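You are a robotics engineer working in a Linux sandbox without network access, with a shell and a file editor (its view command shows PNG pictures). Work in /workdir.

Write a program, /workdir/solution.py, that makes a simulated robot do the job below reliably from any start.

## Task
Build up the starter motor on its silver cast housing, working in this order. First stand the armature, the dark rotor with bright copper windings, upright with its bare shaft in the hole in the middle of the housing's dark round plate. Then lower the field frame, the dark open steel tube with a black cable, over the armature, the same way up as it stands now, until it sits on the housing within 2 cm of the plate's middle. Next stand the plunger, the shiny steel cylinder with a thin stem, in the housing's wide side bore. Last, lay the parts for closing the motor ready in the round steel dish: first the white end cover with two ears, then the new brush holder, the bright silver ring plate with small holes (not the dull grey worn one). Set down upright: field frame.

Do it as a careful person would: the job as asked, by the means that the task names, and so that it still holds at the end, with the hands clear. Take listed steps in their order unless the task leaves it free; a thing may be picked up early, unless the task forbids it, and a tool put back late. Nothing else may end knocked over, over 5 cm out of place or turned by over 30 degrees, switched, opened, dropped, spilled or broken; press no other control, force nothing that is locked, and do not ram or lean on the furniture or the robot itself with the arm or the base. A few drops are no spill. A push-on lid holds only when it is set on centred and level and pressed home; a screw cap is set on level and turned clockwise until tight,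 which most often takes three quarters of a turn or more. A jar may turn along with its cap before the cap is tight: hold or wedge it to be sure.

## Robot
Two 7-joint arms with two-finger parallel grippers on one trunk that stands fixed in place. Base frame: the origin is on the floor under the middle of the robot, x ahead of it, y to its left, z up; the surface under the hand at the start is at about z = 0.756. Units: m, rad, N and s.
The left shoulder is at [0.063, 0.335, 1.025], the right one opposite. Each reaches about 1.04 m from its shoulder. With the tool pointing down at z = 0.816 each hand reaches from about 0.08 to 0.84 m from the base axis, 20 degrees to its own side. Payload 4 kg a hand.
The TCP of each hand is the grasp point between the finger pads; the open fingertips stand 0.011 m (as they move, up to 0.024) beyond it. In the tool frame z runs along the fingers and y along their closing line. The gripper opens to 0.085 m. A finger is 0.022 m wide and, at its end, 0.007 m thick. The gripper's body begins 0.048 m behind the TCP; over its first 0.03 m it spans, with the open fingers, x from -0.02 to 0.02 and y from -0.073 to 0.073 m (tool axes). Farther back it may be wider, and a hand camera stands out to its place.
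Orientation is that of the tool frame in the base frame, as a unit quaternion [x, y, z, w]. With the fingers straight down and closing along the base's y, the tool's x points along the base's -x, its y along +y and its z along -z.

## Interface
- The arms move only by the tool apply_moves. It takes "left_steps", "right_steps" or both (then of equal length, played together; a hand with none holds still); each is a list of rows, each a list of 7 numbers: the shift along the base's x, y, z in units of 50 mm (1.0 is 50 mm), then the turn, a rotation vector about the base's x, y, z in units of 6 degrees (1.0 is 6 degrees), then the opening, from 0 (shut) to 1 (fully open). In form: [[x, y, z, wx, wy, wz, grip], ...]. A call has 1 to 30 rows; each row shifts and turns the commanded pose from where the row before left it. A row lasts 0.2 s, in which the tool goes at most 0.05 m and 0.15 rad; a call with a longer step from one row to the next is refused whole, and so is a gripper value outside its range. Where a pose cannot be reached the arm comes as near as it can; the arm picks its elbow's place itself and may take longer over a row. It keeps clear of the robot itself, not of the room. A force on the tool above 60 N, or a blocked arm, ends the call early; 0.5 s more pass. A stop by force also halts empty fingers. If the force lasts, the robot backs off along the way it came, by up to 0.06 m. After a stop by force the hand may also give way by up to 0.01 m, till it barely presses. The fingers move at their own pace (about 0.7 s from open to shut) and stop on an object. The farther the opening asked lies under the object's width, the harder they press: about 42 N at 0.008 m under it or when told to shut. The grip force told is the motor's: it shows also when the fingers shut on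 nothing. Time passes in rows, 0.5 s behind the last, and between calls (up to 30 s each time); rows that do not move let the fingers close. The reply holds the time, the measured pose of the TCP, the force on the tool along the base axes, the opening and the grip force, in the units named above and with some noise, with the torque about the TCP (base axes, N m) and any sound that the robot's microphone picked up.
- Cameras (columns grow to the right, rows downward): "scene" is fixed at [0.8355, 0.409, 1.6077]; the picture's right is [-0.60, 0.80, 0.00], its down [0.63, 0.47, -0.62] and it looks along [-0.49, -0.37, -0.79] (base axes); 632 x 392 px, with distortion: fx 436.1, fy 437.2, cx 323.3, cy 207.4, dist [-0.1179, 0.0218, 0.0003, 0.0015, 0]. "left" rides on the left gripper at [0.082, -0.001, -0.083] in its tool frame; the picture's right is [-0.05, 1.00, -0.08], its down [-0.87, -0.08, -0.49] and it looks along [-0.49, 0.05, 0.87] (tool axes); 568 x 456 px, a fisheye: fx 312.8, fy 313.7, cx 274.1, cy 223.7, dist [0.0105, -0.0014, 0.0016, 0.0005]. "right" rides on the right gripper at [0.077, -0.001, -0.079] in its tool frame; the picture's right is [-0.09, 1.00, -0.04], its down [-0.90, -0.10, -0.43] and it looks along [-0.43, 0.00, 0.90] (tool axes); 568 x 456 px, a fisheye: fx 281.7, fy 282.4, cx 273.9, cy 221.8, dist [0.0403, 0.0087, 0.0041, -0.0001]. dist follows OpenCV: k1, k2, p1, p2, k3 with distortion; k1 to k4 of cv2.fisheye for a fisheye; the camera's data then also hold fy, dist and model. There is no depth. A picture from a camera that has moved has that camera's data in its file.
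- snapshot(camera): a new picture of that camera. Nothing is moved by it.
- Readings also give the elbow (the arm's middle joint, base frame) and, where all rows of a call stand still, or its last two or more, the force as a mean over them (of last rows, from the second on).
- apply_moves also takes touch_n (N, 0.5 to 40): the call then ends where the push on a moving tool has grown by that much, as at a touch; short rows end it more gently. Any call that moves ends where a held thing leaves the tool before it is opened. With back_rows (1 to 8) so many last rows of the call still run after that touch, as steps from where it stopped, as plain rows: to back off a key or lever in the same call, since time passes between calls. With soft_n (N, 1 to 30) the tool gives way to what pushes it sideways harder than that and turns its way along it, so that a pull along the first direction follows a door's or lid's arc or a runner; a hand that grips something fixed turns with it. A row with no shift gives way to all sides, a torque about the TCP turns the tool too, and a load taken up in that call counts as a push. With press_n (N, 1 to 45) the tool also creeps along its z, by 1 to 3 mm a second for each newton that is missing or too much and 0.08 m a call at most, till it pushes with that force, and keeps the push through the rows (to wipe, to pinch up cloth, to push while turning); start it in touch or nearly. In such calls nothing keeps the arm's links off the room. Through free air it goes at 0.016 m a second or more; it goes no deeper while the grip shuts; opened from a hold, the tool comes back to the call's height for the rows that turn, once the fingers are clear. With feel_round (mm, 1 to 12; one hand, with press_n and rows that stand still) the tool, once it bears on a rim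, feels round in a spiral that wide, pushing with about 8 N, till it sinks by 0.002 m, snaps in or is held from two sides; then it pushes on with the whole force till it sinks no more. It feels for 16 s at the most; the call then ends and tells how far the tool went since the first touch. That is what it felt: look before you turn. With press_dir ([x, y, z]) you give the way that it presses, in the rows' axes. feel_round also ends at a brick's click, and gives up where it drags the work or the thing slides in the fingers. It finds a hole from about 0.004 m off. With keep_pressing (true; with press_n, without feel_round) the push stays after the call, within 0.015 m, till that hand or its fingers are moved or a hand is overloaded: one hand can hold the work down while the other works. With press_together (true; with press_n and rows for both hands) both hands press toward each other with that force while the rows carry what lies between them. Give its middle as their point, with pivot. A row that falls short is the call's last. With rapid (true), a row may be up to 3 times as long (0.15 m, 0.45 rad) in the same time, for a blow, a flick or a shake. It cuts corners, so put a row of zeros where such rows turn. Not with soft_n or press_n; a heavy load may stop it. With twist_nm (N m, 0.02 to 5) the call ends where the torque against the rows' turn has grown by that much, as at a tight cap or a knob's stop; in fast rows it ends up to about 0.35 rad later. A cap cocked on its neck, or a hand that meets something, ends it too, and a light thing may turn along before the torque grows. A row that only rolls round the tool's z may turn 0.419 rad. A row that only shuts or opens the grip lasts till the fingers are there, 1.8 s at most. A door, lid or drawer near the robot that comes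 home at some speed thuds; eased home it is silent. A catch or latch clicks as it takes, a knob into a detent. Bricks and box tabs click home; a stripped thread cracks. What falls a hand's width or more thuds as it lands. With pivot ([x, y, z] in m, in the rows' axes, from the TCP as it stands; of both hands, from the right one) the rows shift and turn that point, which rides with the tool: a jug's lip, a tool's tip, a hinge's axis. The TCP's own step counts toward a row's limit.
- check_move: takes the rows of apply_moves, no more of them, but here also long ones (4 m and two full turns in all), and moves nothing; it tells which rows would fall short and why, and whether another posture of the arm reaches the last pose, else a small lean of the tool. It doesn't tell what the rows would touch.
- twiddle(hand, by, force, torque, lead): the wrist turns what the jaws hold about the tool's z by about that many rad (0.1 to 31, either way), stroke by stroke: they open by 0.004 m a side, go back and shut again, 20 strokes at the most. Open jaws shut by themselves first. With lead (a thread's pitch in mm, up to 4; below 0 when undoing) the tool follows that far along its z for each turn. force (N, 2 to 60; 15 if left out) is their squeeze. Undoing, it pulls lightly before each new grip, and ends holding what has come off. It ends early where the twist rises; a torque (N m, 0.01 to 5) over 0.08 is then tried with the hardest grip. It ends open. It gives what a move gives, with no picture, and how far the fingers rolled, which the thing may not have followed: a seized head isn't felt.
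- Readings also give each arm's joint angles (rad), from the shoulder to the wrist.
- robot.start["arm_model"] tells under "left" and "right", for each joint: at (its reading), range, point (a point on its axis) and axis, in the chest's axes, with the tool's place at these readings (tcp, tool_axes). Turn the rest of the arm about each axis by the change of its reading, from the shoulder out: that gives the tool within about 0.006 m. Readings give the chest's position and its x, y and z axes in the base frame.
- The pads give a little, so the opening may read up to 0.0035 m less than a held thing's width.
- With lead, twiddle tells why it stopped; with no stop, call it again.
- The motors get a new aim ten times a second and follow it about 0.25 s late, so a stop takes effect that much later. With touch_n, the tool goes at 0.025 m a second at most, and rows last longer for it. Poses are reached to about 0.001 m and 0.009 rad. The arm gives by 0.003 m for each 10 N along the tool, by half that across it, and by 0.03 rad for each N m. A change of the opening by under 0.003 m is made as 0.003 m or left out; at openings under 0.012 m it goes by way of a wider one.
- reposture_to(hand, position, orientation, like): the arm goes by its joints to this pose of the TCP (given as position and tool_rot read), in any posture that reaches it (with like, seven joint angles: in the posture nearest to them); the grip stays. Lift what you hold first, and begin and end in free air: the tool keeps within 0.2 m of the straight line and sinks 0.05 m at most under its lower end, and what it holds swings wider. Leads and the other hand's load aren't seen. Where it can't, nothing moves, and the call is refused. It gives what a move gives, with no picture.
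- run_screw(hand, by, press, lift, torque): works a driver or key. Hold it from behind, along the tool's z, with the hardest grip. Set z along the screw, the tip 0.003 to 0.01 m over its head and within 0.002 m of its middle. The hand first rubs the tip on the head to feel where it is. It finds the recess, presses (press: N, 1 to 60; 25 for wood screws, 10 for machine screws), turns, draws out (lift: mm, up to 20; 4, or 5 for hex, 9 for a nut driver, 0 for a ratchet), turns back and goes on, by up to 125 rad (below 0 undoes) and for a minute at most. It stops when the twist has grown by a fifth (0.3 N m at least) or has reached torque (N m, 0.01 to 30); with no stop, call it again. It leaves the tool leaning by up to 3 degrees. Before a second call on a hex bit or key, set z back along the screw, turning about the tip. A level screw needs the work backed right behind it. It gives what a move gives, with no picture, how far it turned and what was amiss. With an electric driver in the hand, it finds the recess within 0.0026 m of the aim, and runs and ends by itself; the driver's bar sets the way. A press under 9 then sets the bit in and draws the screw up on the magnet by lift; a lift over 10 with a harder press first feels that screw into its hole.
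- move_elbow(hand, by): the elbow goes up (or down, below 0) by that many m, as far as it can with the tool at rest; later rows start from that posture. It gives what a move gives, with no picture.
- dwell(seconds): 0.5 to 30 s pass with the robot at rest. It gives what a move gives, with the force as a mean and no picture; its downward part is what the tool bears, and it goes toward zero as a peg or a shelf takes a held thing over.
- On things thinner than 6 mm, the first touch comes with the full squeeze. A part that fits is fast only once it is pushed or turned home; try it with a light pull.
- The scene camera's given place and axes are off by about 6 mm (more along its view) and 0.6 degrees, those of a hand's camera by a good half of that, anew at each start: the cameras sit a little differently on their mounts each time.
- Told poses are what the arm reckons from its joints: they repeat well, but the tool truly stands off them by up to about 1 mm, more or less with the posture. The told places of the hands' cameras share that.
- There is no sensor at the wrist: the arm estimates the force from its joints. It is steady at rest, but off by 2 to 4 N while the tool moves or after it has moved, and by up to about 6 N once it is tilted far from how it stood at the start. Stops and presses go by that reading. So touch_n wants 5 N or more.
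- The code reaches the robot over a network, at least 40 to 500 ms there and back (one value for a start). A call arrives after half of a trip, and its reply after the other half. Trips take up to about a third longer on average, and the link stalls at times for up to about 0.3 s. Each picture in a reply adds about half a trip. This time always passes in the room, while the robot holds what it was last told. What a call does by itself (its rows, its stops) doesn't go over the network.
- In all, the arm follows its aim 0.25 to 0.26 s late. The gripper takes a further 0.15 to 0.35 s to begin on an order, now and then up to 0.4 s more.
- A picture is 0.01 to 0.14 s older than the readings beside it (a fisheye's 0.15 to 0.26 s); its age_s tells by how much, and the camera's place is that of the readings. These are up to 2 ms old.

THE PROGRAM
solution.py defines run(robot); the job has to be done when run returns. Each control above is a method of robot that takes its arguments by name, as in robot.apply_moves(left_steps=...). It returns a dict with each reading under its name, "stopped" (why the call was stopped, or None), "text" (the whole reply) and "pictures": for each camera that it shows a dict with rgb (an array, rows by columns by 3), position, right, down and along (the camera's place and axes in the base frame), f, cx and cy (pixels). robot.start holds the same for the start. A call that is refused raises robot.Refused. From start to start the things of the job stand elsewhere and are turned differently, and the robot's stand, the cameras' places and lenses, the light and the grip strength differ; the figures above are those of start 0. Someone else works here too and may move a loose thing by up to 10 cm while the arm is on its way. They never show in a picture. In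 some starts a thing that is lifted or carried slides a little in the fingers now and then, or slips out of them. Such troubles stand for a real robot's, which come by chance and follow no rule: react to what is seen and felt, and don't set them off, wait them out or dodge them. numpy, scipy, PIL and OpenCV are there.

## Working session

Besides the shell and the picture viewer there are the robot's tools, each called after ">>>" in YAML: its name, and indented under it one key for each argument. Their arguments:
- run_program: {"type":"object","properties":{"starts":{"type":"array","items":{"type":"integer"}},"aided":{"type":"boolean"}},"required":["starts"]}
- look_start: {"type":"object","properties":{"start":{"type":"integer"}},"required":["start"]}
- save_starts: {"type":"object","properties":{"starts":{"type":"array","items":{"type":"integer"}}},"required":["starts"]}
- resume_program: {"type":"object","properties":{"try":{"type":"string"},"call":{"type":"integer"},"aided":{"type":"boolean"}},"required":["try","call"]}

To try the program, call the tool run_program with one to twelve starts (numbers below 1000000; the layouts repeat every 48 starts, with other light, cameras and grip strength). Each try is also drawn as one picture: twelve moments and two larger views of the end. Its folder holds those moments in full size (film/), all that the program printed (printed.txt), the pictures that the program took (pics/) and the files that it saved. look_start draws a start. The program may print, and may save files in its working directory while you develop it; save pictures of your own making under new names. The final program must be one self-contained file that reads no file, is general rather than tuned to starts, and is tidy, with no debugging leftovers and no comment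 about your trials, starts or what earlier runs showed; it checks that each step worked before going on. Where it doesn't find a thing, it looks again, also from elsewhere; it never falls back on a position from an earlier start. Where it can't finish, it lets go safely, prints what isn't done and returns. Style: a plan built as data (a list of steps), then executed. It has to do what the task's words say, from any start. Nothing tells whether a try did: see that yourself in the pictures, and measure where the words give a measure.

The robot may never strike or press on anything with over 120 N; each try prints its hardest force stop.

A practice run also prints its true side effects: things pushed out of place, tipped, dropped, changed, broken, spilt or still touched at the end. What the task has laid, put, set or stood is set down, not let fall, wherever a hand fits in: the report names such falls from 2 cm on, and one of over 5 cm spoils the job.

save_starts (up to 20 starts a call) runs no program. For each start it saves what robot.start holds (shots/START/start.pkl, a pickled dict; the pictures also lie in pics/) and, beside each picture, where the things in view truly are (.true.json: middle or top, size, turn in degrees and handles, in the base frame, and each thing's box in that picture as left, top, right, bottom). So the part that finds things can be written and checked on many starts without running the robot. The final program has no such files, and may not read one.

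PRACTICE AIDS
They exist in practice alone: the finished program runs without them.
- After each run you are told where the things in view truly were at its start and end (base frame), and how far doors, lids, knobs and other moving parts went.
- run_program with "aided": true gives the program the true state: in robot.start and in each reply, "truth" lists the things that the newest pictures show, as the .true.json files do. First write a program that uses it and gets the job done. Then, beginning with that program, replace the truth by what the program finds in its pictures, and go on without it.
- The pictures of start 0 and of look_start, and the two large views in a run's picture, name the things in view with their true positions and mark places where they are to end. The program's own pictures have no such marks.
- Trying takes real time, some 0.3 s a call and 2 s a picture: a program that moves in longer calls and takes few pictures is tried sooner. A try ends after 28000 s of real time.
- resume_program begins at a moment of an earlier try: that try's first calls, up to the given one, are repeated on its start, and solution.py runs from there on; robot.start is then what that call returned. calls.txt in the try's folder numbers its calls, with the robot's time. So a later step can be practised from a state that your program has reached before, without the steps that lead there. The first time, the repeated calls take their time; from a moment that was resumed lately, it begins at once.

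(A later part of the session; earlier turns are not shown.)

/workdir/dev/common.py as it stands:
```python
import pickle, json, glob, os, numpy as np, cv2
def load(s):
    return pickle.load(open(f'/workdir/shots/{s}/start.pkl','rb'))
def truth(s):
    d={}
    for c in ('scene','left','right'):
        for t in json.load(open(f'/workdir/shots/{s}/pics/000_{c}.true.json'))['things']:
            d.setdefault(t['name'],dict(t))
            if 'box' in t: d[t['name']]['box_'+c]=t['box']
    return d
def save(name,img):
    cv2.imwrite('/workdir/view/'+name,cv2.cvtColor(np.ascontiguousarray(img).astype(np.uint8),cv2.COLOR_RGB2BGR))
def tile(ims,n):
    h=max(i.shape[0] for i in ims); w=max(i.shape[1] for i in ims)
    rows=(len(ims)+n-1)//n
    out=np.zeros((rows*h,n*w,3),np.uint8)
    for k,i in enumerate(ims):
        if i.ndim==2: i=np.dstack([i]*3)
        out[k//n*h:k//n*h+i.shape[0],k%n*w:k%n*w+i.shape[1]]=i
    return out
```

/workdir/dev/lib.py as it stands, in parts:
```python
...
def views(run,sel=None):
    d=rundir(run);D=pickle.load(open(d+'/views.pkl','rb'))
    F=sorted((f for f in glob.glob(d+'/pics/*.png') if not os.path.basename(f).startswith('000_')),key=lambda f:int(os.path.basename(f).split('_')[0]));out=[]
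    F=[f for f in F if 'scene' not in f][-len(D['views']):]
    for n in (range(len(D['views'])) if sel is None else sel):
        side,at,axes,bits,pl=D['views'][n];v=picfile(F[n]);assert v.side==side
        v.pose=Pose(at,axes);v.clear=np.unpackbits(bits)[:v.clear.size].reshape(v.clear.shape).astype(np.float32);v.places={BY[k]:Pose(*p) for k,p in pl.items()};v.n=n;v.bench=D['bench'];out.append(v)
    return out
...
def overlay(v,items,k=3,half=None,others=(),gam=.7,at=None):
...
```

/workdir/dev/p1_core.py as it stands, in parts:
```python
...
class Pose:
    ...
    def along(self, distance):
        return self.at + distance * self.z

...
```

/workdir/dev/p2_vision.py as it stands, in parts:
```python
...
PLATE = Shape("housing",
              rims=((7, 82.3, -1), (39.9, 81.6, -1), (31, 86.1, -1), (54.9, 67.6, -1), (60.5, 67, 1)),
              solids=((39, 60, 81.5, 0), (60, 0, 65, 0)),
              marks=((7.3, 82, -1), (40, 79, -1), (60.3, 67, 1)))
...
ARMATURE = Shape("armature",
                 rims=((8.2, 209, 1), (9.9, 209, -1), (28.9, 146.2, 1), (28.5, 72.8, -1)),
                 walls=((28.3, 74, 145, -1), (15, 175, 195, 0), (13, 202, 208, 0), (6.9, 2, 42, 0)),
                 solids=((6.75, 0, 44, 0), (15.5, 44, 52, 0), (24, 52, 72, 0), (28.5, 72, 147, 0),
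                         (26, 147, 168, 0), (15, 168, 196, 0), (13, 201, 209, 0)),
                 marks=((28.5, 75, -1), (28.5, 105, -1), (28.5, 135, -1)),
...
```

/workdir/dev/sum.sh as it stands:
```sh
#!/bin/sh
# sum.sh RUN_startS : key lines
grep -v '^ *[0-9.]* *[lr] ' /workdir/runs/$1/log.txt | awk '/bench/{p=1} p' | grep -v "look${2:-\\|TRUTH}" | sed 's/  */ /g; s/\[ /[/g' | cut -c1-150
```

View /workdir/runs/055_start301/film.png

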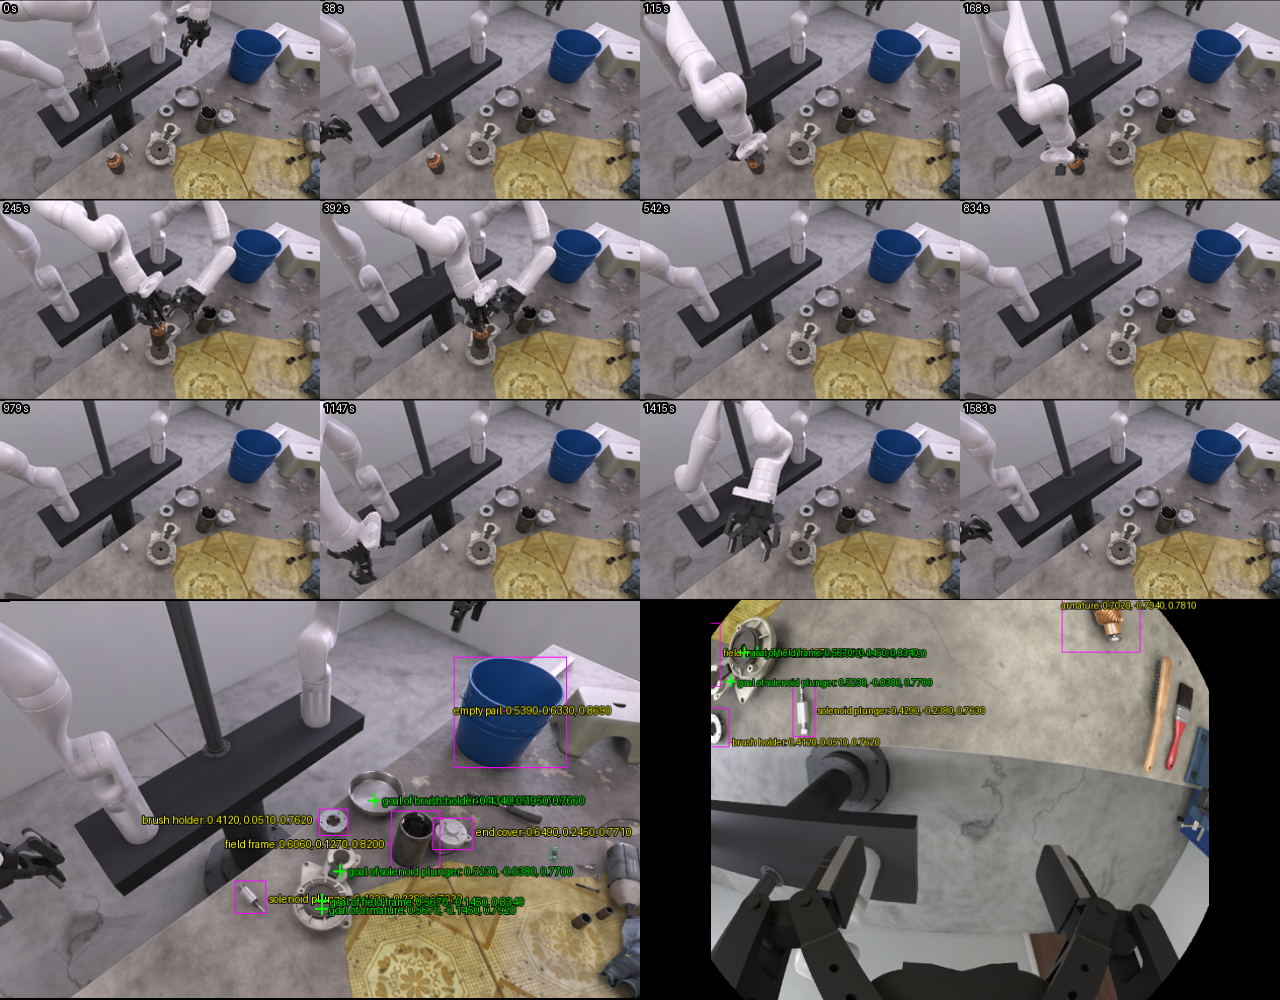

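```bash
cd /workdir/dev; ./sum.sh 055_start311 | awk '/STEP 1/{p=1} p' | head -120
```

```text
 149.4 STEP 1 field frame call 65
 165.6 GRIP field frame left 105 -48 -40 [530.7 128. 870.8] z[14.6 -40. -38.3] x-70 1.2s
 165.6 confirm field frame [0.68] [-1. 1.6 0. ]
 180.3 TROUBLE the field frame has slipped from the fingers [530.8 125.4 885.6] []
 187.0 SEARCH field frame
 201.6 settle grease tin False [0.35, 0.0, 0.0, 0.0, 0.0, 0.0] 0.1s
 201.6 settle field frame False [0.35, 0.34, 0.34, 0.34, 0.34, 0.33] 3.3s
 225.7 settle grease tin [737.5 -405.9 763.2] z[0. 0. 57.3] x0 [0.97, 0.97, 0.97, 0.97, 0.97, 0.97] 0.3s
 225.7 settle field frame [477.5 102.2 801.7] z[-46.7 -33.2 -0. ] x-55 [0.71, 0.69, 0.48, 0.47, 0.47, 0.46] 3.7s
 225.7 settle brush holder False [0.61, 0.48, 0.34, 0.32, 0.3, 0.29] 0.2s
 247.9 GRIP field frame left 105 -48 200 [390.4 39.1 804.4] z[22. 35.2 -39.5] x-163 0.4s
 247.9 confirm field frame [0.5] [0.6 1.4 0. ]
 275.3 confirm housing [0.59] [-0.7 0.6 0. ]
 275.3 hold [-77.3 -3. 75.9] z[42.5 0.6 -38.4] x-151 -> [-58.6 -0.3 98.5] z[33.7 0.4 -46.3] x-156 [0.74, 0.74, 0.73, 0.72, 0.67, 0.52]
 285.7 confirm housing [0.74] [-0. 0.2 0. ]
 285.7 hold [-58.6 -0.3 98.5] z[33.7 0.4 -46.3] x-156 -> [-59.6 -0.3 99.1] z[33.9 0.5 -46.2] x-156 [0.86, 0.67, 0.64, 0.59, 0.52, 0.5]
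 311.3 settle field frame [549.3 -98.6 845.2] z[1.7 0.4 57.3] x60 [0.83, 0.56, 0.54, 0.49, 0.48, 0.42] 0.6s
 311.3 ERROR field frame 0.21
 311.3 ERROR field frame 0.21
 311.3 fall -1
 311.3 STEP 2 plunger call 137
 329.5 GRIP plunger left 71 -55 0 [384.2 -188.3 791.4] z[32.9 -0.1 -46.9] x180 0.1s
 329.5 confirm plunger [0.64] [-2.1 -0.4 0. ]
 357.7 confirm side bore [0.63] [-0.4 0.4 -0. ]
 357.7 hold [-58.6 -0.3 62. ] z[46.9 -0.1 -32.9] x1 -> [-57.7 -0.1 63.5] z[46.3 -0.1 -33.7] x1 [0.7, 0.68, 0.67, 0.65, 0.57, 0.56]
 381.9 drift [-4.1 0.8 -1.1]
 390.9 drift [0.6 -0.2 0.2]
 397.8 settle plunger [514.9 9.9 781.9] z[-0.4 -0.3 57.3] x-70 [0.85, 0.62, 0.61, 0.56, 0.56, 0.56] 0.4s
 397.8 ERROR plunger 0.11
 397.8 ERROR plunger 0.11
 397.8 fall 0
 397.8 STEP 3 end cover call 183
 416.1 GRIP end cover left 31 0 180 [640.8 295.6 810.7] z[0. 0. -57.3] x-33 0.5s
 416.1 confirm end cover [0.86] [-0.5 -0.5 -0. ]
 433.7 confirm dish [0.65] [0.5 -0.2 0. ]
 433.7 hold [-0.1 0.3 48.4] z[0.2 0.2 -57.3] x180 -> [-0.6 0.5 49.2] z[0.1 0.2 -57.3] x180 [0.75, 0.73, 0.46, 0.39, 0.34, 0.34]
 449.6 settle end cover [433.1 348.2 775.4] z[0.9 -0. 57.3] x-165 [0.82, 0.82, 0.82, 0.81, 0.81, 0.81] 1.7s
 449.6 ERROR end cover 0.17
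 449.6 ERROR end cover 0.17
 449.6 fall 1
 449.6 STEP 4 brush holder call 209
 462.7 GRIP brush holder left 17 0 330 [391.2 119.9 782.2] z[-0. -0. -57.3] x-30 2.4s
 462.7 TROUBLE the brush holder is not where it was [0.11]
 462.7 SEARCH brush holder
 478.0 settle grease tin [737. -406.4 763.2] z[0. 0. 57.3] x0 [0.95, 0.8, 0.77, 0.7, 0.66, 0.64] 0.2s
 478.0 settle brush holder [435.5 344. 815.1] z[-1.6 27.2 -50.4] x-11 [0.81, 0.77, 0.72, 0.68, 0.68, 0.66] 7.0s
 478.0 ERROR brush holder 2.64
 478.0 ERROR brush holder 2.64
 478.0 fall -12
 497.9 GRIP brush holder left 7 180 270 [435.6 343.5 815.9] z[-1.6 27.2 -50.4] x-104 0.3s
 497.9 TROUBLE the brush holder is not where it was [0.0]
 497.9 SEARCH brush holder
 511.5 settle grease tin False [0.0, 0.0, 0.0, 0.0, 0.0, 0.0] 0.0s
 511.5 settle brush holder [435.3 352.1 816.6] z[1.3 4.1 -57.1] x-51 [0.86, 0.84, 0.82, 0.82, 0.82, 0.81] 6.8s
 511.5 ERROR brush holder 3.04
 511.5 ERROR brush holder 3.04
 527.6 GRIP brush holder left 7 180 180 [435.3 352. 817.5] z[1.3 4.1 -57.1] x-51 0.3s
 527.6 confirm brush holder [0.65] [1.6 -3. 0. ]
 537.7 TROUBLE the fingers did not close on the brush holder []
 544.9 SEARCH brush holder
 558.3 settle grease tin False [0.0, 0.0, 0.0, 0.0, 0.0, 0.0] 0.0s
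 558.3 settle brush holder [441.6 353.7 815.3] z[-3.2 7.2 -56.8] x-63 [0.78, 0.77, 0.77, 0.76, 0.74, 0.74] 6.6s
 558.3 ERROR brush holder 2.98
 558.3 ERROR brush holder 2.98
 558.3 fall -11
 573.8 GRIP brush holder left 7 180 90 [441.7 353.6 816.3] z[-3.2 7.2 -56.8] x27 0.3s
 573.8 confirm brush holder [0.55] [-0.1 -1.2 0. ]
 583.9 TROUBLE the fingers did not close on the brush holder []
 591.3 SEARCH brush holder
 606.8 settle grease tin False [0.0, 0.0, 0.0, 0.0, 0.0, 0.0] 0.0s
 606.8 settle brush holder [441.8 353.8 817.6] z[0.2 3.8 -57.2] x-51 [0.79, 0.78, 0.75, 0.75, 0.73, 0.72] 6.4s
 606.8 ERROR brush holder 2.99
 606.8 ERROR brush holder 2.99
 606.8 fall -13
 624.2 GRIP brush holder left 7 180 0 [441.8 353.8 818.6] z[0.2 3.8 -57.2] x129 0.3s
 624.2 TROUBLE the brush holder is not where it was [0.42]
 624.2 SEARCH brush holder
 643.2 settle grease tin False [0.0, 0.0, 0.0, 0.0, 0.0, 0.0] 0.0s
 643.2 settle brush holder [442.7 352.5 815.7] z[-3.2 7. -56.8] x-60 [0.81, 0.81, 0.79, 0.77, 0.75, 0.74] 6.5s
 643.2 ERROR brush holder 2.9
 643.2 ERROR brush holder 2.9
 643.2 fall -11
 660.5 GRIP brush holder left 7 180 0 [442.8 352.4 816.6] z[-3.2 7. -56.8] x120 0.3s
 660.5 TROUBLE the brush holder is not where it was [0.39]
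 660.5 SEARCH brush holder
 679.4 settle grease tin False [0.0, 0.0, 0.0, 0.0, 0.0, 0.0] 0.0s
 679.4 settle brush holder [441.9 353.7 817.1] z[-0.1 4.4 -57.1] x-54 [0.81, 0.81, 0.78, 0.74, 0.72, 0.72] 6.4s
 679.4 ERROR brush holder 2.98
 679.4 ERROR brush holder 2.98
 679.4 fall -13
 696.5 GRIP brush holder left 7 180 0 [441.9 353.6 818.1] z[-0.1 4.4 -57.1] x126 0.3s
 696.5 TROUBLE the brush holder is not where it was [0.42]
 696.5 SEARCH brush holder
 715.7 settle grease tin False [0.0, 0.0, 0.0, 0.0, 0.0, 0.0] 0.0s
 715.7 settle brush holder [444.2 349.7 815.4] z[1.9 0.7 -57.3] x-66 [0.8, 0.79, 0.76, 0.75, 0.75, 0.75] 6.3s
 715.7 ERROR brush holder 2.73
 715.7 ERROR brush holder 2.73
 715.7 fall -11
 732.7 GRIP brush holder left 7 180 0 [444.2 349.7 816.4] z[1.9 0.7 -57.3] x114 0.3s
 732.7 confirm brush holder [0.49] [-1.2 3.6 0. ]
 742.9 TROUBLE the fingers did not close on the brush holder []
 750.6 SEARCH brush holder
 769.2 settle grease tin False [0.0, 0.0, 0.0, 0.0, 0.0, 0.0] 0.0s
 769.2 settle brush holder [468.2 336. 794.1] z[-2.1 26.4 -50.8] x-54 [0.76, 0.74, 0.73, 0.73, 0.7, 0.69] 6.4s
 769.2 ERROR brush holder 2.21
 769.2 ERROR brush holder 2.21
 769.2 fall 9
 783.0 TROUBLE neither hand can take the brush holder where it is [0.88]
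 783.0 ERROR brush holder 2.21
 783.0 ERROR brush holder 2.21
 783.0 fall 9
 783.0 TROUBLE neither hand can take the brush holder where it is [0.88]
 783.0 ERROR brush holder 2.21
 783.0 ERROR brush holder 2.21
 783.0 fall 9
 783.0 END
```

View /workdir/runs/055_start311/film.png

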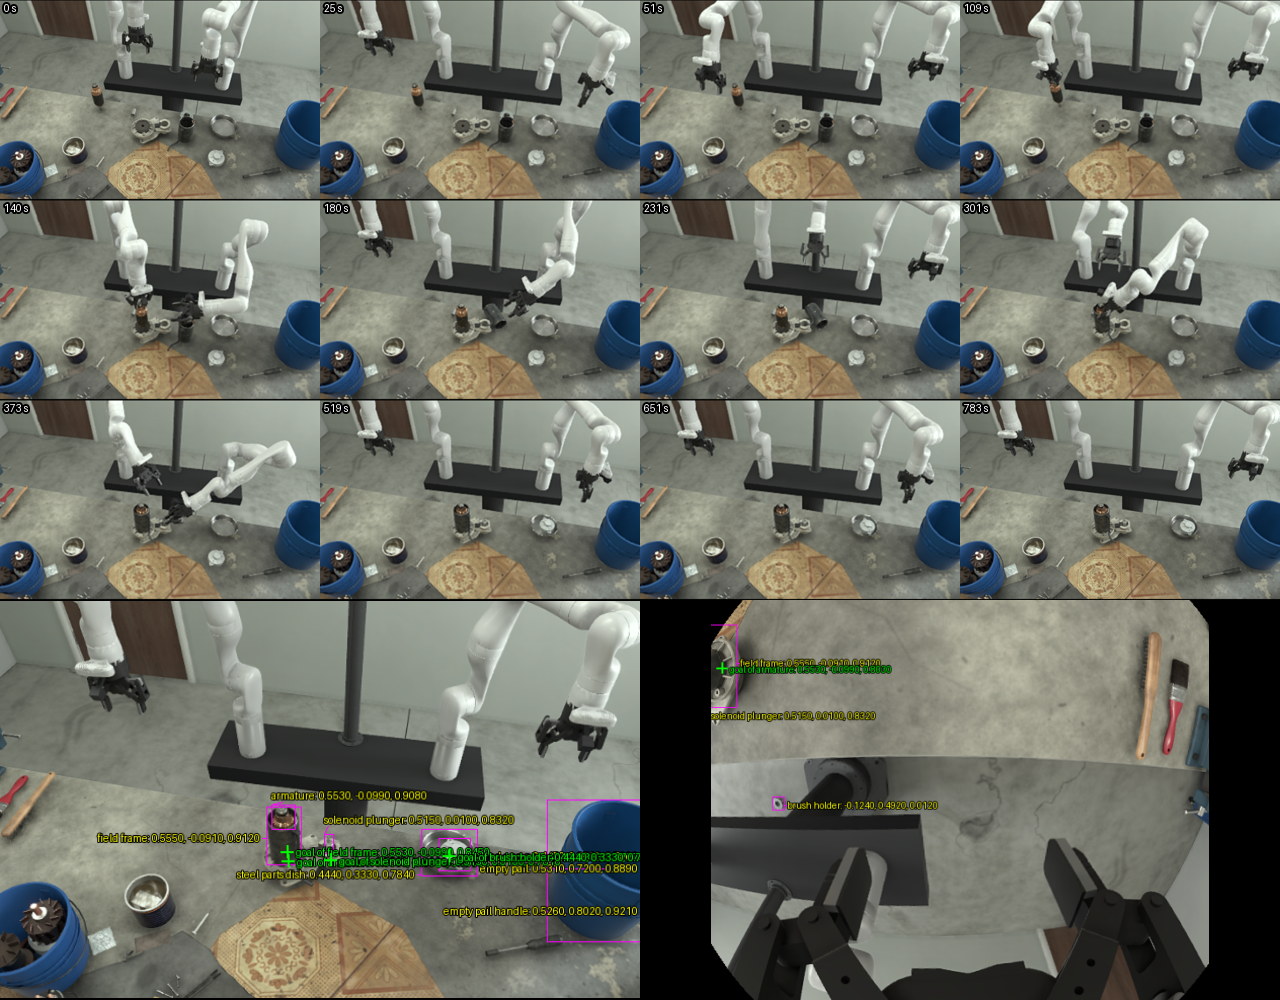

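```bash
cd /workdir/dev; cat moves.sh; ./moves.sh 055_start301 100 185; echo; ./moves.sh 055_start301 212 310
```

```text
#!/bin/sh
# moves.sh RUN t0 t1
awk -v a=$2 -v b=$3 '$1>=a && $1<=b' /workdir/runs/$1/log.txt | sed 's/  */ /g; s/\[ /[/g; s/ \([lr] [0-9]* T*\) *\[.* F\(.*foot\)/ \1 F\2/' | cut -c1-150
 101.8 r 11 [499.6 -321.9 1013.6] z[0.1 -0.1 -57.3] x0 F [0.4 -1.3 1. ] w60.5 e0/67 
 101.8 GRIP armature right 184 0 0 [500. -322.5 948.9] z[0. 0. -57.3] x0 1.5s
 101.8 look 14 right
 101.8 confirm armature [0.76] [0.3 0. -0. ]
 103.6 r 5 [499.8 -322.1 997.9] z[0.1 -0.1 -57.3] x0 F [-0.5 1.3 0.2] w60.5 e0/66 
 106.8 r 13 T [500.5 -322.4 947.9] z[-0.1 -0.1 -57.3] x-0 F [0.4 0.6 -0.4] w60.5 e0/66 
 108.0 r 3 [500.7 -322.5 949.2] z[-0. -0.1 -57.3] x-0 F [0.5 0. -1.2] w60.5 e0/66 
 109.9 r 4 [500.7 -322.5 949.1] z[-0. -0.1 -57.3] x-0 F [0.6 -0.2 -1. ] w37.2 e0/66 
 111.9 r 4 [500.7 -322.6 949.1] z[-0. -0.1 -57.3] x-0 F [0.8 -0.4 -1. ] w31.9 e0/66 
 114.6 r 10 [499.5 -322.9 975.9] z[-0.1 -0.1 -57.3] x-0 F [-0.6 -1. -13.1] w26.4 e0/66 
 119.6 r 21  F [0.4 0.1 -11. ] w26.4 e1/62 foot [565.7 -146. 867.8] z[0. -0.2 57.3] x15 
 123.9 r 18  F [1.4 0.4 -11.8] w26.4 e0/67 foot [499.3 -322.3 817.3] z[0.1 -0. 57.3] x0 
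 127.1 r 15 T F [0.8 -0.8 -9.1] w26.4 e0/66 foot [499.1 -322.9 775.3] z[0.1 0.2 57.3] x0 touch
 128.9 r 4 [500. -322.5 972.3] z[-0.1 -0.2 -57.3] x-0 F [0. -0.5 -1.3] w30.0 e0/66 
 131.0 r 4 [500. -322.5 972.3] z[-0.1 -0.2 -57.3] x-0 F [0.2 -0.6 -1.3] w60.0 e0/66 
 134.4 r 14 T [499.4 -322.5 1036.9] z[-0.1 -0.2 -57.3] x-0 F [0.8 -0.8 -1.9] w60.0 e0/67 
 134.4 TROUBLE the armature could not be brought to the housing as it was held []
 134.4 SEARCH armature
 139.0 r 18 [500. -411.2 1080.6] z[0.2 0. -57.3] x-90 F [0.1 0. -0.5] w85.2 e3/67 
 139.0 look 15 right
 143.6 r 17 [589.1 -323.1 1081.8] z[-0.1 -0.2 -57.3] x-0 F [-0.4 -0.2 -0.6] w85.2 e1/63 
 143.6 look 16 right
 148.2 r 17 [498.7 -232.9 1081.7] z[-0.2 0.4 -57.3] x90 F [1.2 0.4 -0.6] w85.2 e4/66 
 148.2 look 17 right
 148.2 settle grease tin [753.1 -452.9 752. ] z[-0. -0. 57.3] x-0 [0.96, 0.96, 0.96, 0.96, 0.29, 0.2] 0.3s
 148.2 settle armature [503.6 -323.3 752. ] z[-0. -0. 57.3] x-0 [0.81, 0.46, 0.43, 0.41, 0.4, 0.37] 3.4s
 156.7 r 17 [394.1 -526.5 1134.5] z[-0.1 0.2 -57.3] x0 F [0.4 0.8 -0.7] w85.2 e0/68 
 157.6 look unwind right [-25 10 6 79 -1 91 32] [-25 10 6 79 -1 91 32]
 162.7 r 11 [502.9 -322.9 1013.9] z[-0.2 -0.2 -57.3] x-45 F [0.1 -0.4 -0.9] w60.0 e5/66 
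 162.7 GRIP armature right 184 0 315 [503.6 -323.3 948.9] z[0. 0. -57.3] x-45 1.6s
 162.7 look 18 right
 162.7 confirm armature [0.73] [0.1 0. 0. ]
 164.6 r 5 [503.9 -323.9 998. ] z[-0.2 -0.2 -57.3] x-45 F [0.7 -0.1 0.6] w60.0 e5/66 
 167.8 r 13 T [503.9 -323.8 948. ] z[0.1 0.3 -57.3] x-45 F [0.5 -0.3 1.2] w60.0 e6/65 
 169.0 r 3 [503.3 -322.8 949.5] z[0.2 -0.4 -57.3] x-45 F [0.8 -0.3 -0.2] w60.0 e6/65 
 170.8 r 4 [503.3 -322.8 949.5] z[0.2 -0.4 -57.3] x-45 F [0.9 -0.3 -0.1] w37.9 e6/65 
 172.6 r 4 [503.3 -322.8 949.5] z[0.2 -0.4 -57.3] x-45 F [0.6 -0.3 0. ] w31.9 e6/65 
 175.2 r 10 [503.7 -322.9 975.8] z[0.2 -0.4 -57.3] x-45 F [0.1 -0.2 -12.3] w26.4 e5/65 
 177.1 TROUBLE the armature has slipped from the fingers [504.2 -323.3 878.6] []
 178.7 r 4 [503.4 -323.2 1076. ] z[0.3 -0.4 -57.3] x-45 F [-0.1 0.7 -2.2] w21.1 e4/67 
 180.9 r 4 [503.4 -323.1 1076. ] z[0.3 -0.4 -57.3] x-45 F [-0.1 0.8 -2. ] w60.0 e4/67 
 184.2 r 13 T [503. -323.4 1140.8] z[0.4 -0.4 -57.3] x-45 F [0.1 -0.4 -2.6] w60.0 e4/67 
 184.2 SEARCH armature

 212.2 r 18 [688.9 -167.5 842. ] z[12.6 -25.9 -49.5] x30 F [0.9 -0.3 0.1] w48.0 e1/49 
 212.2 GRIP armature right 184 -88 -30 [703.9 -192.1 793.4] z[13. -25.6 -49.6] x30 0.6s
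 212.2 look 22 right
 212.2 confirm armature [0.59] [-2.2 -3.7 0. ]
 214.0 r 5 [691.5 -177.8 830.3] z[13. -25.5 -49.6] x30 F [0.5 0.6 -0.3] w48.0 e1/49 
 216.8 r 11 T [701.1 -195.1 792.5] z[12.8 -25.6 -49.7] x30 F [1.5 0.9 0.1] w48.0 e1/47 
 218.1 r 3 [701.1 -195.8 794. ] z[13.3 -25.7 -49.4] x30 F [1.1 0. 0.1] w48.0 e1/48 
 220.5 r 4 [702.5 -195.8 794. ] z[13.4 -25.6 -49.5] x30 F [3. 1. 0.2] w37.9 e1/47 
 222.3 r 4 [701.8 -194.9 793.2] z[13.6 -25.4 -49.5] x30 F [2.9 2.8 1. ] w31.9 e1/47 
 232.9 r 47 [540.6 -301.4 953.5] z[24. 14.3 -50. ] x31 F [1.2 1.2 -12.3] w31.7 e7/67 
 235.5 r 10 [540.6 -301.2 984.1] z[24.5 14.4 -49.7] x31 F [-0.1 0.5 -13.6] w31.7 e6/67 
 239.8 r 17  F [0.4 1.2 -11.8] w31.7 e4/68 foot [564.3 -146.7 865.1] z[0.1 -0.1 57.3] x45 
 244.7 l 20 [558. -49. 945.6] z[0.3 -46.9 -32.9] x-90 F [0.2 0. 0.2] w85.2 e7/57 
 244.7 look 23 right
 244.7 look 24 left
 244.7 confirm housing [0.79] [-0.8 0.8 0. ]
 244.7 hold [-89.4 -0.7 176.3] z[27.9 0. -50. ] x-33 -> [-98.4 -1.5 188.9] z[25.1 0.1 -51.5] x-33 [0.75, 0.75, 0.65, 0.55, 0.49, 0.49]
 244.7 pilot [0. 0. 0.] [0.72] seat [563.8 -146.5 752. ]
 253.2 r 5 T F [-0.7 0.8 -11.8] w31.7 e5/67 foot [564.5 -147.2 839. ] z[-0.2 0.1 57.3] x45 
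 254.4 r 3  F [0.1 0.7 -12.8] w31.7 e5/67 foot [562.3 -146.3 840.8] z[0.4 -0. 57.3] x45 
 255.6 r 3  F [-0.4 1.2 -12.8] w31.7 e5/67 foot [563.7 -147. 840.3] z[0.4 -0. 57.3] x45 
 256.8 r 3  F [-0.9 0.7 -12.4] w31.7 e5/67 foot [563.5 -146.2 839.9] z[0.4 -0. 57.3] x45 
 256.8 look 25 right
 256.8 look 26 left
 256.8 confirm housing [0.77] [0. -0. 0.]
 256.8 hold [-98.4 -1.5 188.9] z[25.1 0.1 -51.5] x-33 -> [-98.6 -1.4 188.9] z[25.1 0.1 -51.5] x-33 [0.76, 0.76, 0.63, 0.48, 0.47, 0.46]
 256.8 pilot [0. 0. 0.] [0.0] seat [563.8 -146.5 752. ]
 259.7 r 1 T F [-0.7 1.8 -12.5] w31.7 e5/67 foot [564. -146.6 840.3] z[-0.1 0. 57.3] x45 
 260.9 r 3  F [-0.1 1.1 -11.7] w31.7 e5/67 foot [564.8 -146.6 840.2] z[-0.2 0. 57.3] x45 
 262.2 r 3  F [0. 1.3 -12.1] w31.7 e5/67 foot [563.6 -146.7 840.2] z[-0.2 0. 57.3] x45 
 265.2 r 8  F [1.4 0.9 -13. ] w31.7 e7/67 foot [562.8 -142.2 841.4] z[2.6 -10.7 56.2] x45 
 266.6 r 4  F [1.5 2.1 -13.3] w31.7 e7/67 foot [563.7 -143.6 840.8] z[2.6 -10.7 56.2] x45 
 267.8 r 3  F [1.6 1.6 -13.2] w31.7 e7/67 foot [563.1 -144.9 841.2] z[2.6 -10.7 56.2] x45 
 269.0 r 3  F [1.1 1. -13.2] w31.7 e7/67 foot [563. -143.8 840.8] z[2.6 -10.7 56.2] x45 
 271.3 r 11 T F [-0.2 0.3 -11.4] w31.7 e7/67 foot [561.9 -144. 834.4] z[2.7 -10.6 56.2] x45 touch
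 273.7 r 9  F [0.7 1.5 -12.8] w31.7 e7/67 foot [565.2 -151.2 836. ] z[2.6 -10.7 56.2] x45 
 276.6 r 11  F [1.3 -1. -7.4] w31.7 e5/67 foot [563. -146. 834.6] z[-0.1 0.1 57.3] x45 
 277.7 r 10 T F [0.8 -0.2 -5.2] w31.7 e5/67 foot [562.3 -145.3 834.6] z[0.2 -0.1 57.3] x45 touch
 279.5 r 6  F [-0.2 0.4 -12.6] w31.7 e5/67 foot [563.2 -144.2 841.1] z[-0. -0.3 57.3] x45 
 279.5 look 27 right
 279.5 look 28 left
 279.5 confirm housing [0.81] [0. -0.1 -0. ]
 279.5 hold [-98.6 -1.4 188.9] z[25.1 0.1 -51.5] x-33 -> [-95.8 -1.6 190.8] z[24.3 0.1 -51.9] x-32 [0.64, 0.56, 0.55, 0.54, 0.53, 0.52]
 279.5 pilot [0. 0. 0.] [0.0] seat [563.8 -146.6 752. ]
 282.6 r 2 T F [0.4 0.3 -12. ] w31.7 e5/67 foot [564.4 -146.1 839.7] z[-0.2 0. 57.3] x45 
 283.8 r 3  F [0.2 0. -12.1] w31.7 e5/67 foot [564.6 -146.5 839.9] z[-0.2 0.1 57.3] x45 
 285.0 r 3  F [0.1 0. -12.2] w31.7 e5/67 foot [564.6 -146.5 839.9] z[-0.2 0.1 57.3] x45 
 286.3 r 3  F [0. 0. -10.9] w31.7 e5/67 foot [563.4 -147.4 839.6] z[-0.2 0.1 57.3] x45 
 287.5 r 3  F [0.3 0.1 -11.6] w31.7 e5/67 foot [563.1 -146.9 839.9] z[-0.2 0.1 57.3] x45 
 288.7 r 3  F [-0.2 -0.9 -11.4] w31.7 e5/67 foot [564. -145.7 840.2] z[-0.2 0.1 57.3] x45 
 289.9 r 3  F [0.1 0.4 -11.6] w31.7 e5/67 foot [564.2 -146.8 840. ] z[-0.2 0.1 57.3] x45 
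 292.3 r 8  F [1.2 0.6 -11.6] w31.7 e6/67 foot [562.1 -145.4 841.4] z[2.8 -10.1 56.3] x45 
 293.7 r 4  F [1.7 -0.3 -11.9] w31.7 e6/67 foot [561.2 -143.2 841. ] z[2.9 -10.2 56.3] x45 
 294.9 r 3  F [1.3 0.1 -12.1] w31.7 e7/67 foot [563.3 -143.9 841.3] z[2.9 -10.2 56.3] x45 
 296.2 r 3  F [1.2 0.3 -12. ] w31.7 e7/67 foot [563.2 -143.8 841.4] z[2.9 -10.2 56.3] x45 
 297.4 r 3  F [1.2 0.1 -12. ] w31.7 e7/67 foot [562.6 -143.6 841.1] z[2.9 -10.2 56.3] x45 
 299.6 r 11 T F [0.8 0.4 -9.7] w31.7 e7/67 foot [561.3 -143.6 836.7] z[3. -10.3 56.3] x45 touch
 302.8 r 9  F [-1. 2.1 -10.5] w31.7 e7/67 foot [563.9 -150.6 836.6] z[3. -10.3 56.3] x45 
 305.6 r 11  F [0.6 -1.5 -12.5] w31.7 e5/67 foot [562.9 -144.4 834.8] z[-0.1 -0.2 57.3] x45 
 306.9 r 10 T F [0.8 0.7 -6.8] w31.7 e5/67 foot [562.7 -144.3 834.4] z[0.1 -0.2 57.3] x45 touch
 308.7 r 6  F [0.9 -0.2 -13.6] w31.7 e5/67 foot [563.5 -145.6 841. ] z[-0.3 0.1 57.3] x45 
 308.7 look 29 right
 308.7 look 30 left
 308.7 confirm housing [0.79] [0. 0. 0.]
 308.7 hold [-95.8 -1.6 190.8] z[24.3 0.1 -51.9] x-32 -> [-91.4 -1.3 192.2] z[23.1 0. -52.4] x-32 [0.59, 0.52, 0.51, 0.5, 0.48, 0.47]
 308.7 pilot [0. 0. 0.] [0.0] seat [563.8 -146.5 752. ]
```

```bash
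cd /workdir/dev; ./moves.sh 055_start311 165 188; echo; ./moves.sh 052_start288 165 190; cat lib.py; cat t39.py | head -30
```

```text
 165.6 l 16 [530.4 127.5 935.5] z[14.3 -39.9 -38.5] x-70 F [0. 1. -1.2] w85.3 e5/63 
 165.6 GRIP field frame left 105 -48 -40 [530.7 128. 870.8] z[14.6 -40. -38.3] x-70 1.2s
 165.6 look 19 left
 165.6 confirm field frame [0.68] [-1. 1.6 0. ]
 167.6 l 5 [529.9 130.1 919.1] z[14.4 -40.3 -38.1] x-70 F [-0.5 0.6 -0.4] w85.3 e5/62 
 170.8 l 13 T [529.5 129.8 870.7] z[14.9 -40.1 -38.1] x-70 F [0.2 -0.1 -0.1] w85.3 e7/60 
 172.0 l 3 [529.4 129.6 870.8] z[14.8 -39.8 -38.5] x-70 F [0.5 0.5 -0.5] w85.3 e7/60 
 173.7 l 4 [529.4 129.6 870.7] z[14.8 -39.8 -38.5] x-70 F [0.5 0.6 -0.6] w85.3 e7/60 
 175.8 l 4 [529.5 130. 870.9] z[14.5 -39.9 -38.5] x-70 F [0.5 0.8 -0.9] w78.8 e7/60 
 178.4 l 10 [530.1 129.8 900.6] z[14.5 -39.8 -38.6] x-70 F [0.1 1.7 -16.6] w78.8 e6/62 
 180.3 TROUBLE the field frame has slipped from the fingers [530.8 125.4 885.6] []
 181.9 l 4 [529.7 128.6 993.5] z[14.5 -39.9 -38.5] x-70 F [-0.1 0.8 -1.2] w66.4 e4/66 thud, thud, thud
 183.8 l 4 [529.7 128.6 993.5] z[14.5 -39.9 -38.5] x-70 F [-0.1 0.9 -1.2] w85.3 e4/66 
 187.0 l 13 T [529.3 128.8 1058.4] z[14.5 -39.9 -38.5] x-70 F [-0.1 0.8 -1.8] w85.3 e2/67 
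 187.0 SEARCH field frame

 169.2 l 16 [550.4 143.9 928.2] z[40.6 12.7 -38.4] x17 F [0.9 1.5 -1.2] w85.3 e13/61 
 169.2 GRIP field frame left 105 -48 200 [550.2 144.5 863.6] z[40.7 12.4 -38.3] x17 0.5s
 169.2 look 19 left
 169.2 confirm field frame [0.71] [-0.9 0.2 -0. ]
 169.2 TRUTH field frame [0.545, 0.143, 0.823] -160.0 0 [0.756, 0.891]
 171.1 l 5 [549.6 145.3 911.5] z[40.8 12.3 -38.3] x17 F [0.2 1.6 -0.1] w85.3 e16/59 
 174.2 l 12 T [549.7 145.1 864.1] z[40.8 12.4 -38.3] x17 F [-0.5 1.4 -2.6] w85.3 e23/52 
 175.4 l 3 [548.6 144.5 862.6] z[40.6 12.7 -38.4] x17 F [-1. 0.9 -1.2] w85.3 e22/52 
 176.9 l 4 [548.6 144.5 862.6] z[40.6 12.7 -38.4] x17 F [-1. 0.7 -1.2] w85.3 e22/52 
 178.7 l 4 [547.8 144.9 864. ] z[40.6 12.4 -38.5] x17 F [-4.4 1.5 0.3] w77.5 e23/52 
 181.4 l 10 [549. 144.8 892.9] z[40.5 12.6 -38.5] x17 F [1.4 0.5 -17.3] w77.5 e18/57 
 183.3 TROUBLE the field frame has slipped from the fingers [552.6 145.1 866.6] []
 185.1 l 4 [548.9 144.4 974.3] z[40.6 12.6 -38.4] x16 F [0.6 1.7 -1.2] w66.4 e9/64 
 187.0 l 4 [548.9 144.4 974.4] z[40.6 12.7 -38.4] x17 F [0.6 1.7 -1.2] w85.3 e9/64 
 189.4 l 9 [548.5 143.8 1039.7] z[40.6 12.7 -38.4] x17 F [0.3 0.5 -0.7] w85.3 e6/67 
 189.4 SEARCH field frame
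from common import *
exec(''.join(open(f'/workdir/dev/{n}.py').read() for n in('p1_core','p2_vision','p3_arms','p4_job')))
import time,sys
np.set_printoptions(precision=1,suppress=True,linewidth=200)
BY={s.name:s for s in SHAPES}
def rundir(run): return '/workdir/runs/'+run if '_' in str(run) else glob.glob(f'/workdir/runs/{int(run):03d}_*')[0]
def picfile(f,corr=None):
    side=f[:-4].split('_')[-1]
    p=json.load(open(f[:-4]+'.json'));p['rgb']=cv2.imread(f)[...,::-1]
    return View(p,side,corr[side] if corr else None)
def pic(run,n,corr=None): return picfile(glob.glob(f'{rundir(run)}/pics/{n:03d}_*.png')[0],corr)
def views(run,sel=None):
    d=rundir(run);D=pickle.load(open(d+'/views.pkl','rb'))
    F=sorted((f for f in glob.glob(d+'/pics/*.png') if not os.path.basename(f).startswith('000_')),key=lambda f:int(os.path.basename(f).split('_')[0]));out=[]
    F=[f for f in F if 'scene' not in f][-len(D['views']):]
    for n in (range(len(D['views'])) if sel is None else sel):
        side,at,axes,bits,pl=D['views'][n];v=picfile(F[n]);assert v.side==side
        v.pose=Pose(at,axes);v.clear=np.unpackbits(bits)[:v.clear.size].reshape(v.clear.shape).astype(np.float32);v.places={BY[k]:Pose(*p) for k,p in pl.items()};v.n=n;v.bench=D['bench'];out.append(v)
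    return out
def P_(p): return f"{p.at*1000} z{p.z*57.3} x{bearing(p.axes[:,0]):.0f}"
def overlay(v,items,k=3,half=None,others=(),gam=.7,at=None):
    im=cv2.resize((255*(v.rgb/255)**gam*(1-(1-v.clear[...,None])*[0,.25,.25])).astype(np.uint8),None,fx=k,fy=k,interpolation=cv2.INTER_CUBIC)
    for sh,pose in items:
        pts,_,_,tone=outline(sh,pose,v.pose.at);ok=in_sight(pts,v,[*items,*others])
        for p,t in zip(v.project(pts)[ok],tone[ok]): cv2.circle(im,tuple(np.round((p+.5)*k-.5).astype(int).tolist()),1 if k>1 else 0,{1:(0,255,0),-1:(255,0,0),0:(0,200,255)}[int(t)],-1)
    if half:
        c=np.round(v.project(items[0][1].along(items[0][0].height*.6) if at is None else at)*k).astype(int);im=np.pad(im,((half*k,)*2,(half*k,)*2,(0,0)));c=np.clip(c,0,[v.rgb.shape[1]*k,v.rgb.shape[0]*k]);im=im[c[1]:c[1]+2*half*k,c[0]:c[0]+2*half*k].copy()
    cv2.putText(im,f"{getattr(v,'n','')} {v.side}",(5,16),0,.5,(255,255,0),2)
    return im
from lib import *
import itertools
U=views('052_start288',[20,21,22,23,24,25,26,27,28,30,32,40])
P=Pose(np.array([.5598,.1949,.7946]),turn(UP,104.9)@turn([0,1,0],90))
P=fit(FRAME,P,U,LYING)[0]
O=list(U[0].places.items())
spins=np.arange(0,360,6)
def table(P,view,k,d,cap):
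    poses=[P@e@Pose(0*UP,turn(UP,s)) for e in (Pose(0*UP),Pose(FRAME.height*UP,attitude(0))) for s in spins]
    pts=np.vstack([p.balls(FRAME.lumps)[:,:3] for p in poses])
    lines=cv2.dilate(cv2.morphologyEx(view.tone.mean(2),cv2.MORPH_BLACKHAT,np.ones((k,k))),np.ones((d,d)))
    s=(np.minimum(sample(lines,view.project(pts)[None])[0],cap)-OFF*cap)*in_sight(pts,view,[(FRAME,P),*O])
    return s.reshape(len(poses),-1)
for k,d,cap,OFF in [(11,5,.3,.5),(11,7,.3,.5),(11,7,.2,.5),(11,7,.2,.7),(11,7,.15,.7),(11,9,.2,.7),(11,5,.2,.7),(11,7,.2,.9),(11,7,.3,.7),(15,7,.2,.7)]:
  out=[]
  for sh in (0,.004,-.004):
    T=np.array([table(P@Pose(sh*UP),v,k,d,cap) for v in U])
    S=[T[list(c)].sum(0).mean(1) for c in itertools.combinations(range(len(U)),3)]
    R=np.array([np.argmax(s) for s in S])
    out.append((int((R>=60).sum()),np.percentile(spins[R%60],[0,10,50,90,100]).astype(int).tolist(),round(min(s[:60].max()/s[60:].max() for s in S),2)))
  print(k,d,cap,OFF,*out)
ims=[]
for v in U:
    l=cv2.morphologyEx(v.tone.mean(2),cv2.MORPH_BLACKHAT,np.ones((11,11)))*v.clear
    im=np.dstack([np.clip(l*600,0,255).astype(np.uint8)]*3);c=np.round(v.project(P.along(.06))).astype(int);im=np.pad(im,((100,100),(100,100),(0,0)));ims.append(cv2.resize(im[c[1]:c[1]+200,c[0]:c[0]+200],None,fx=1.5,fy=1.5))
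save('a.png',tile(ims,4))
```

```bash
cd /workdir/dev; cat common.py | head -40; cat > t40.py <<'EOF'
from lib import *
U=views('055_start301',[23,24,25,26,27,28,29,30,33,34])
ims=[]
for v in U:
    if v.side=='left' or v.n==25:
        A=v.places[ARMATURE]
        ims.append(overlay(v,[(ARMATURE,A),(PLATE,v.places[PLATE])],k=1 if 0 else 2,half=130,at=A.along(.07)))
save('a.png',tile(ims,3))
EOF
python3 t40.py; grep -l "GRIP armature [a-z]* 18[46] -\(65\|88\|110\)" ../runs/0[3-5]*/log.txt | while read f; do echo $f $(grep -c pilot $f) $(grep "GRIP armature" $f | awk '{print $4,$5,$6}' | tr '\n' ';') $(grep pilot $f | sed 's/.*\] \[\(.*\)\] seat.*/\1/' | tr '\n' ' '); done
```

```text
import pickle, json, glob, os, numpy as np, cv2
def load(s):
    return pickle.load(open(f'/workdir/shots/{s}/start.pkl','rb'))
def truth(s):
    d={}
    for c in ('scene','left','right'):
        for t in json.load(open(f'/workdir/shots/{s}/pics/000_{c}.true.json'))['things']:
            d.setdefault(t['name'],dict(t))
            if 'box' in t: d[t['name']]['box_'+c]=t['box']
    return d
def save(name,img):
    cv2.imwrite('/workdir/view/'+name,cv2.cvtColor(np.ascontiguousarray(img).astype(np.uint8),cv2.COLOR_RGB2BGR))
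def tile(ims,n):
    h=max(i.shape[0] for i in ims); w=max(i.shape[1] for i in ims)
    rows=(len(ims)+n-1)//n
    out=np.zeros((rows*h,n*w,3),np.uint8)
    for k,i in enumerate(ims):
        if i.ndim==2: i=np.dstack([i]*3)
        out[k//n*h:k//n*h+i.shape[0],k%n*w:k%n*w+i.shape[1]]=i
    return out
../runs/043_start120/log.txt 35 right 184 0;right 186 -88;right 186 -110; 0.31 0.41 0.38 0.37 0.37 0.42 0.46 0.29 0.53 0.29 0.47 0.37 0.43 0.45 0.32 0.5 0.43 0.46 0.28 0.41 0.39 0.53 0.39 0.45 0.36 0.51 0.41 0.38 0.39 0.4 0.48 0.57 0.42 0.61 0.76
../runs/044_start120/log.txt 2 right 184 0;right 186 -88;right 186 -110;right 186 -88; 0.88 0.66
../runs/045_start129/log.txt 4 right 184 0;right 186 -110; 0.81 0.68 0.82 0.85
../runs/047_start129/log.txt 4 right 184 0;right 186 -110;right 186 -110;right 186 -110;right 118 -75;right 186 -110;right 186 -110; 0.85 0.84 0.83 0.81
../runs/049_start129/log.txt 0 right 184 -88;
../runs/055_start301/log.txt 9 right 184 0;right 184 0;right 184 -88; 0.72 0.0 0.0 0.0 0.0 0.42 0.64 0.0 0.0
```

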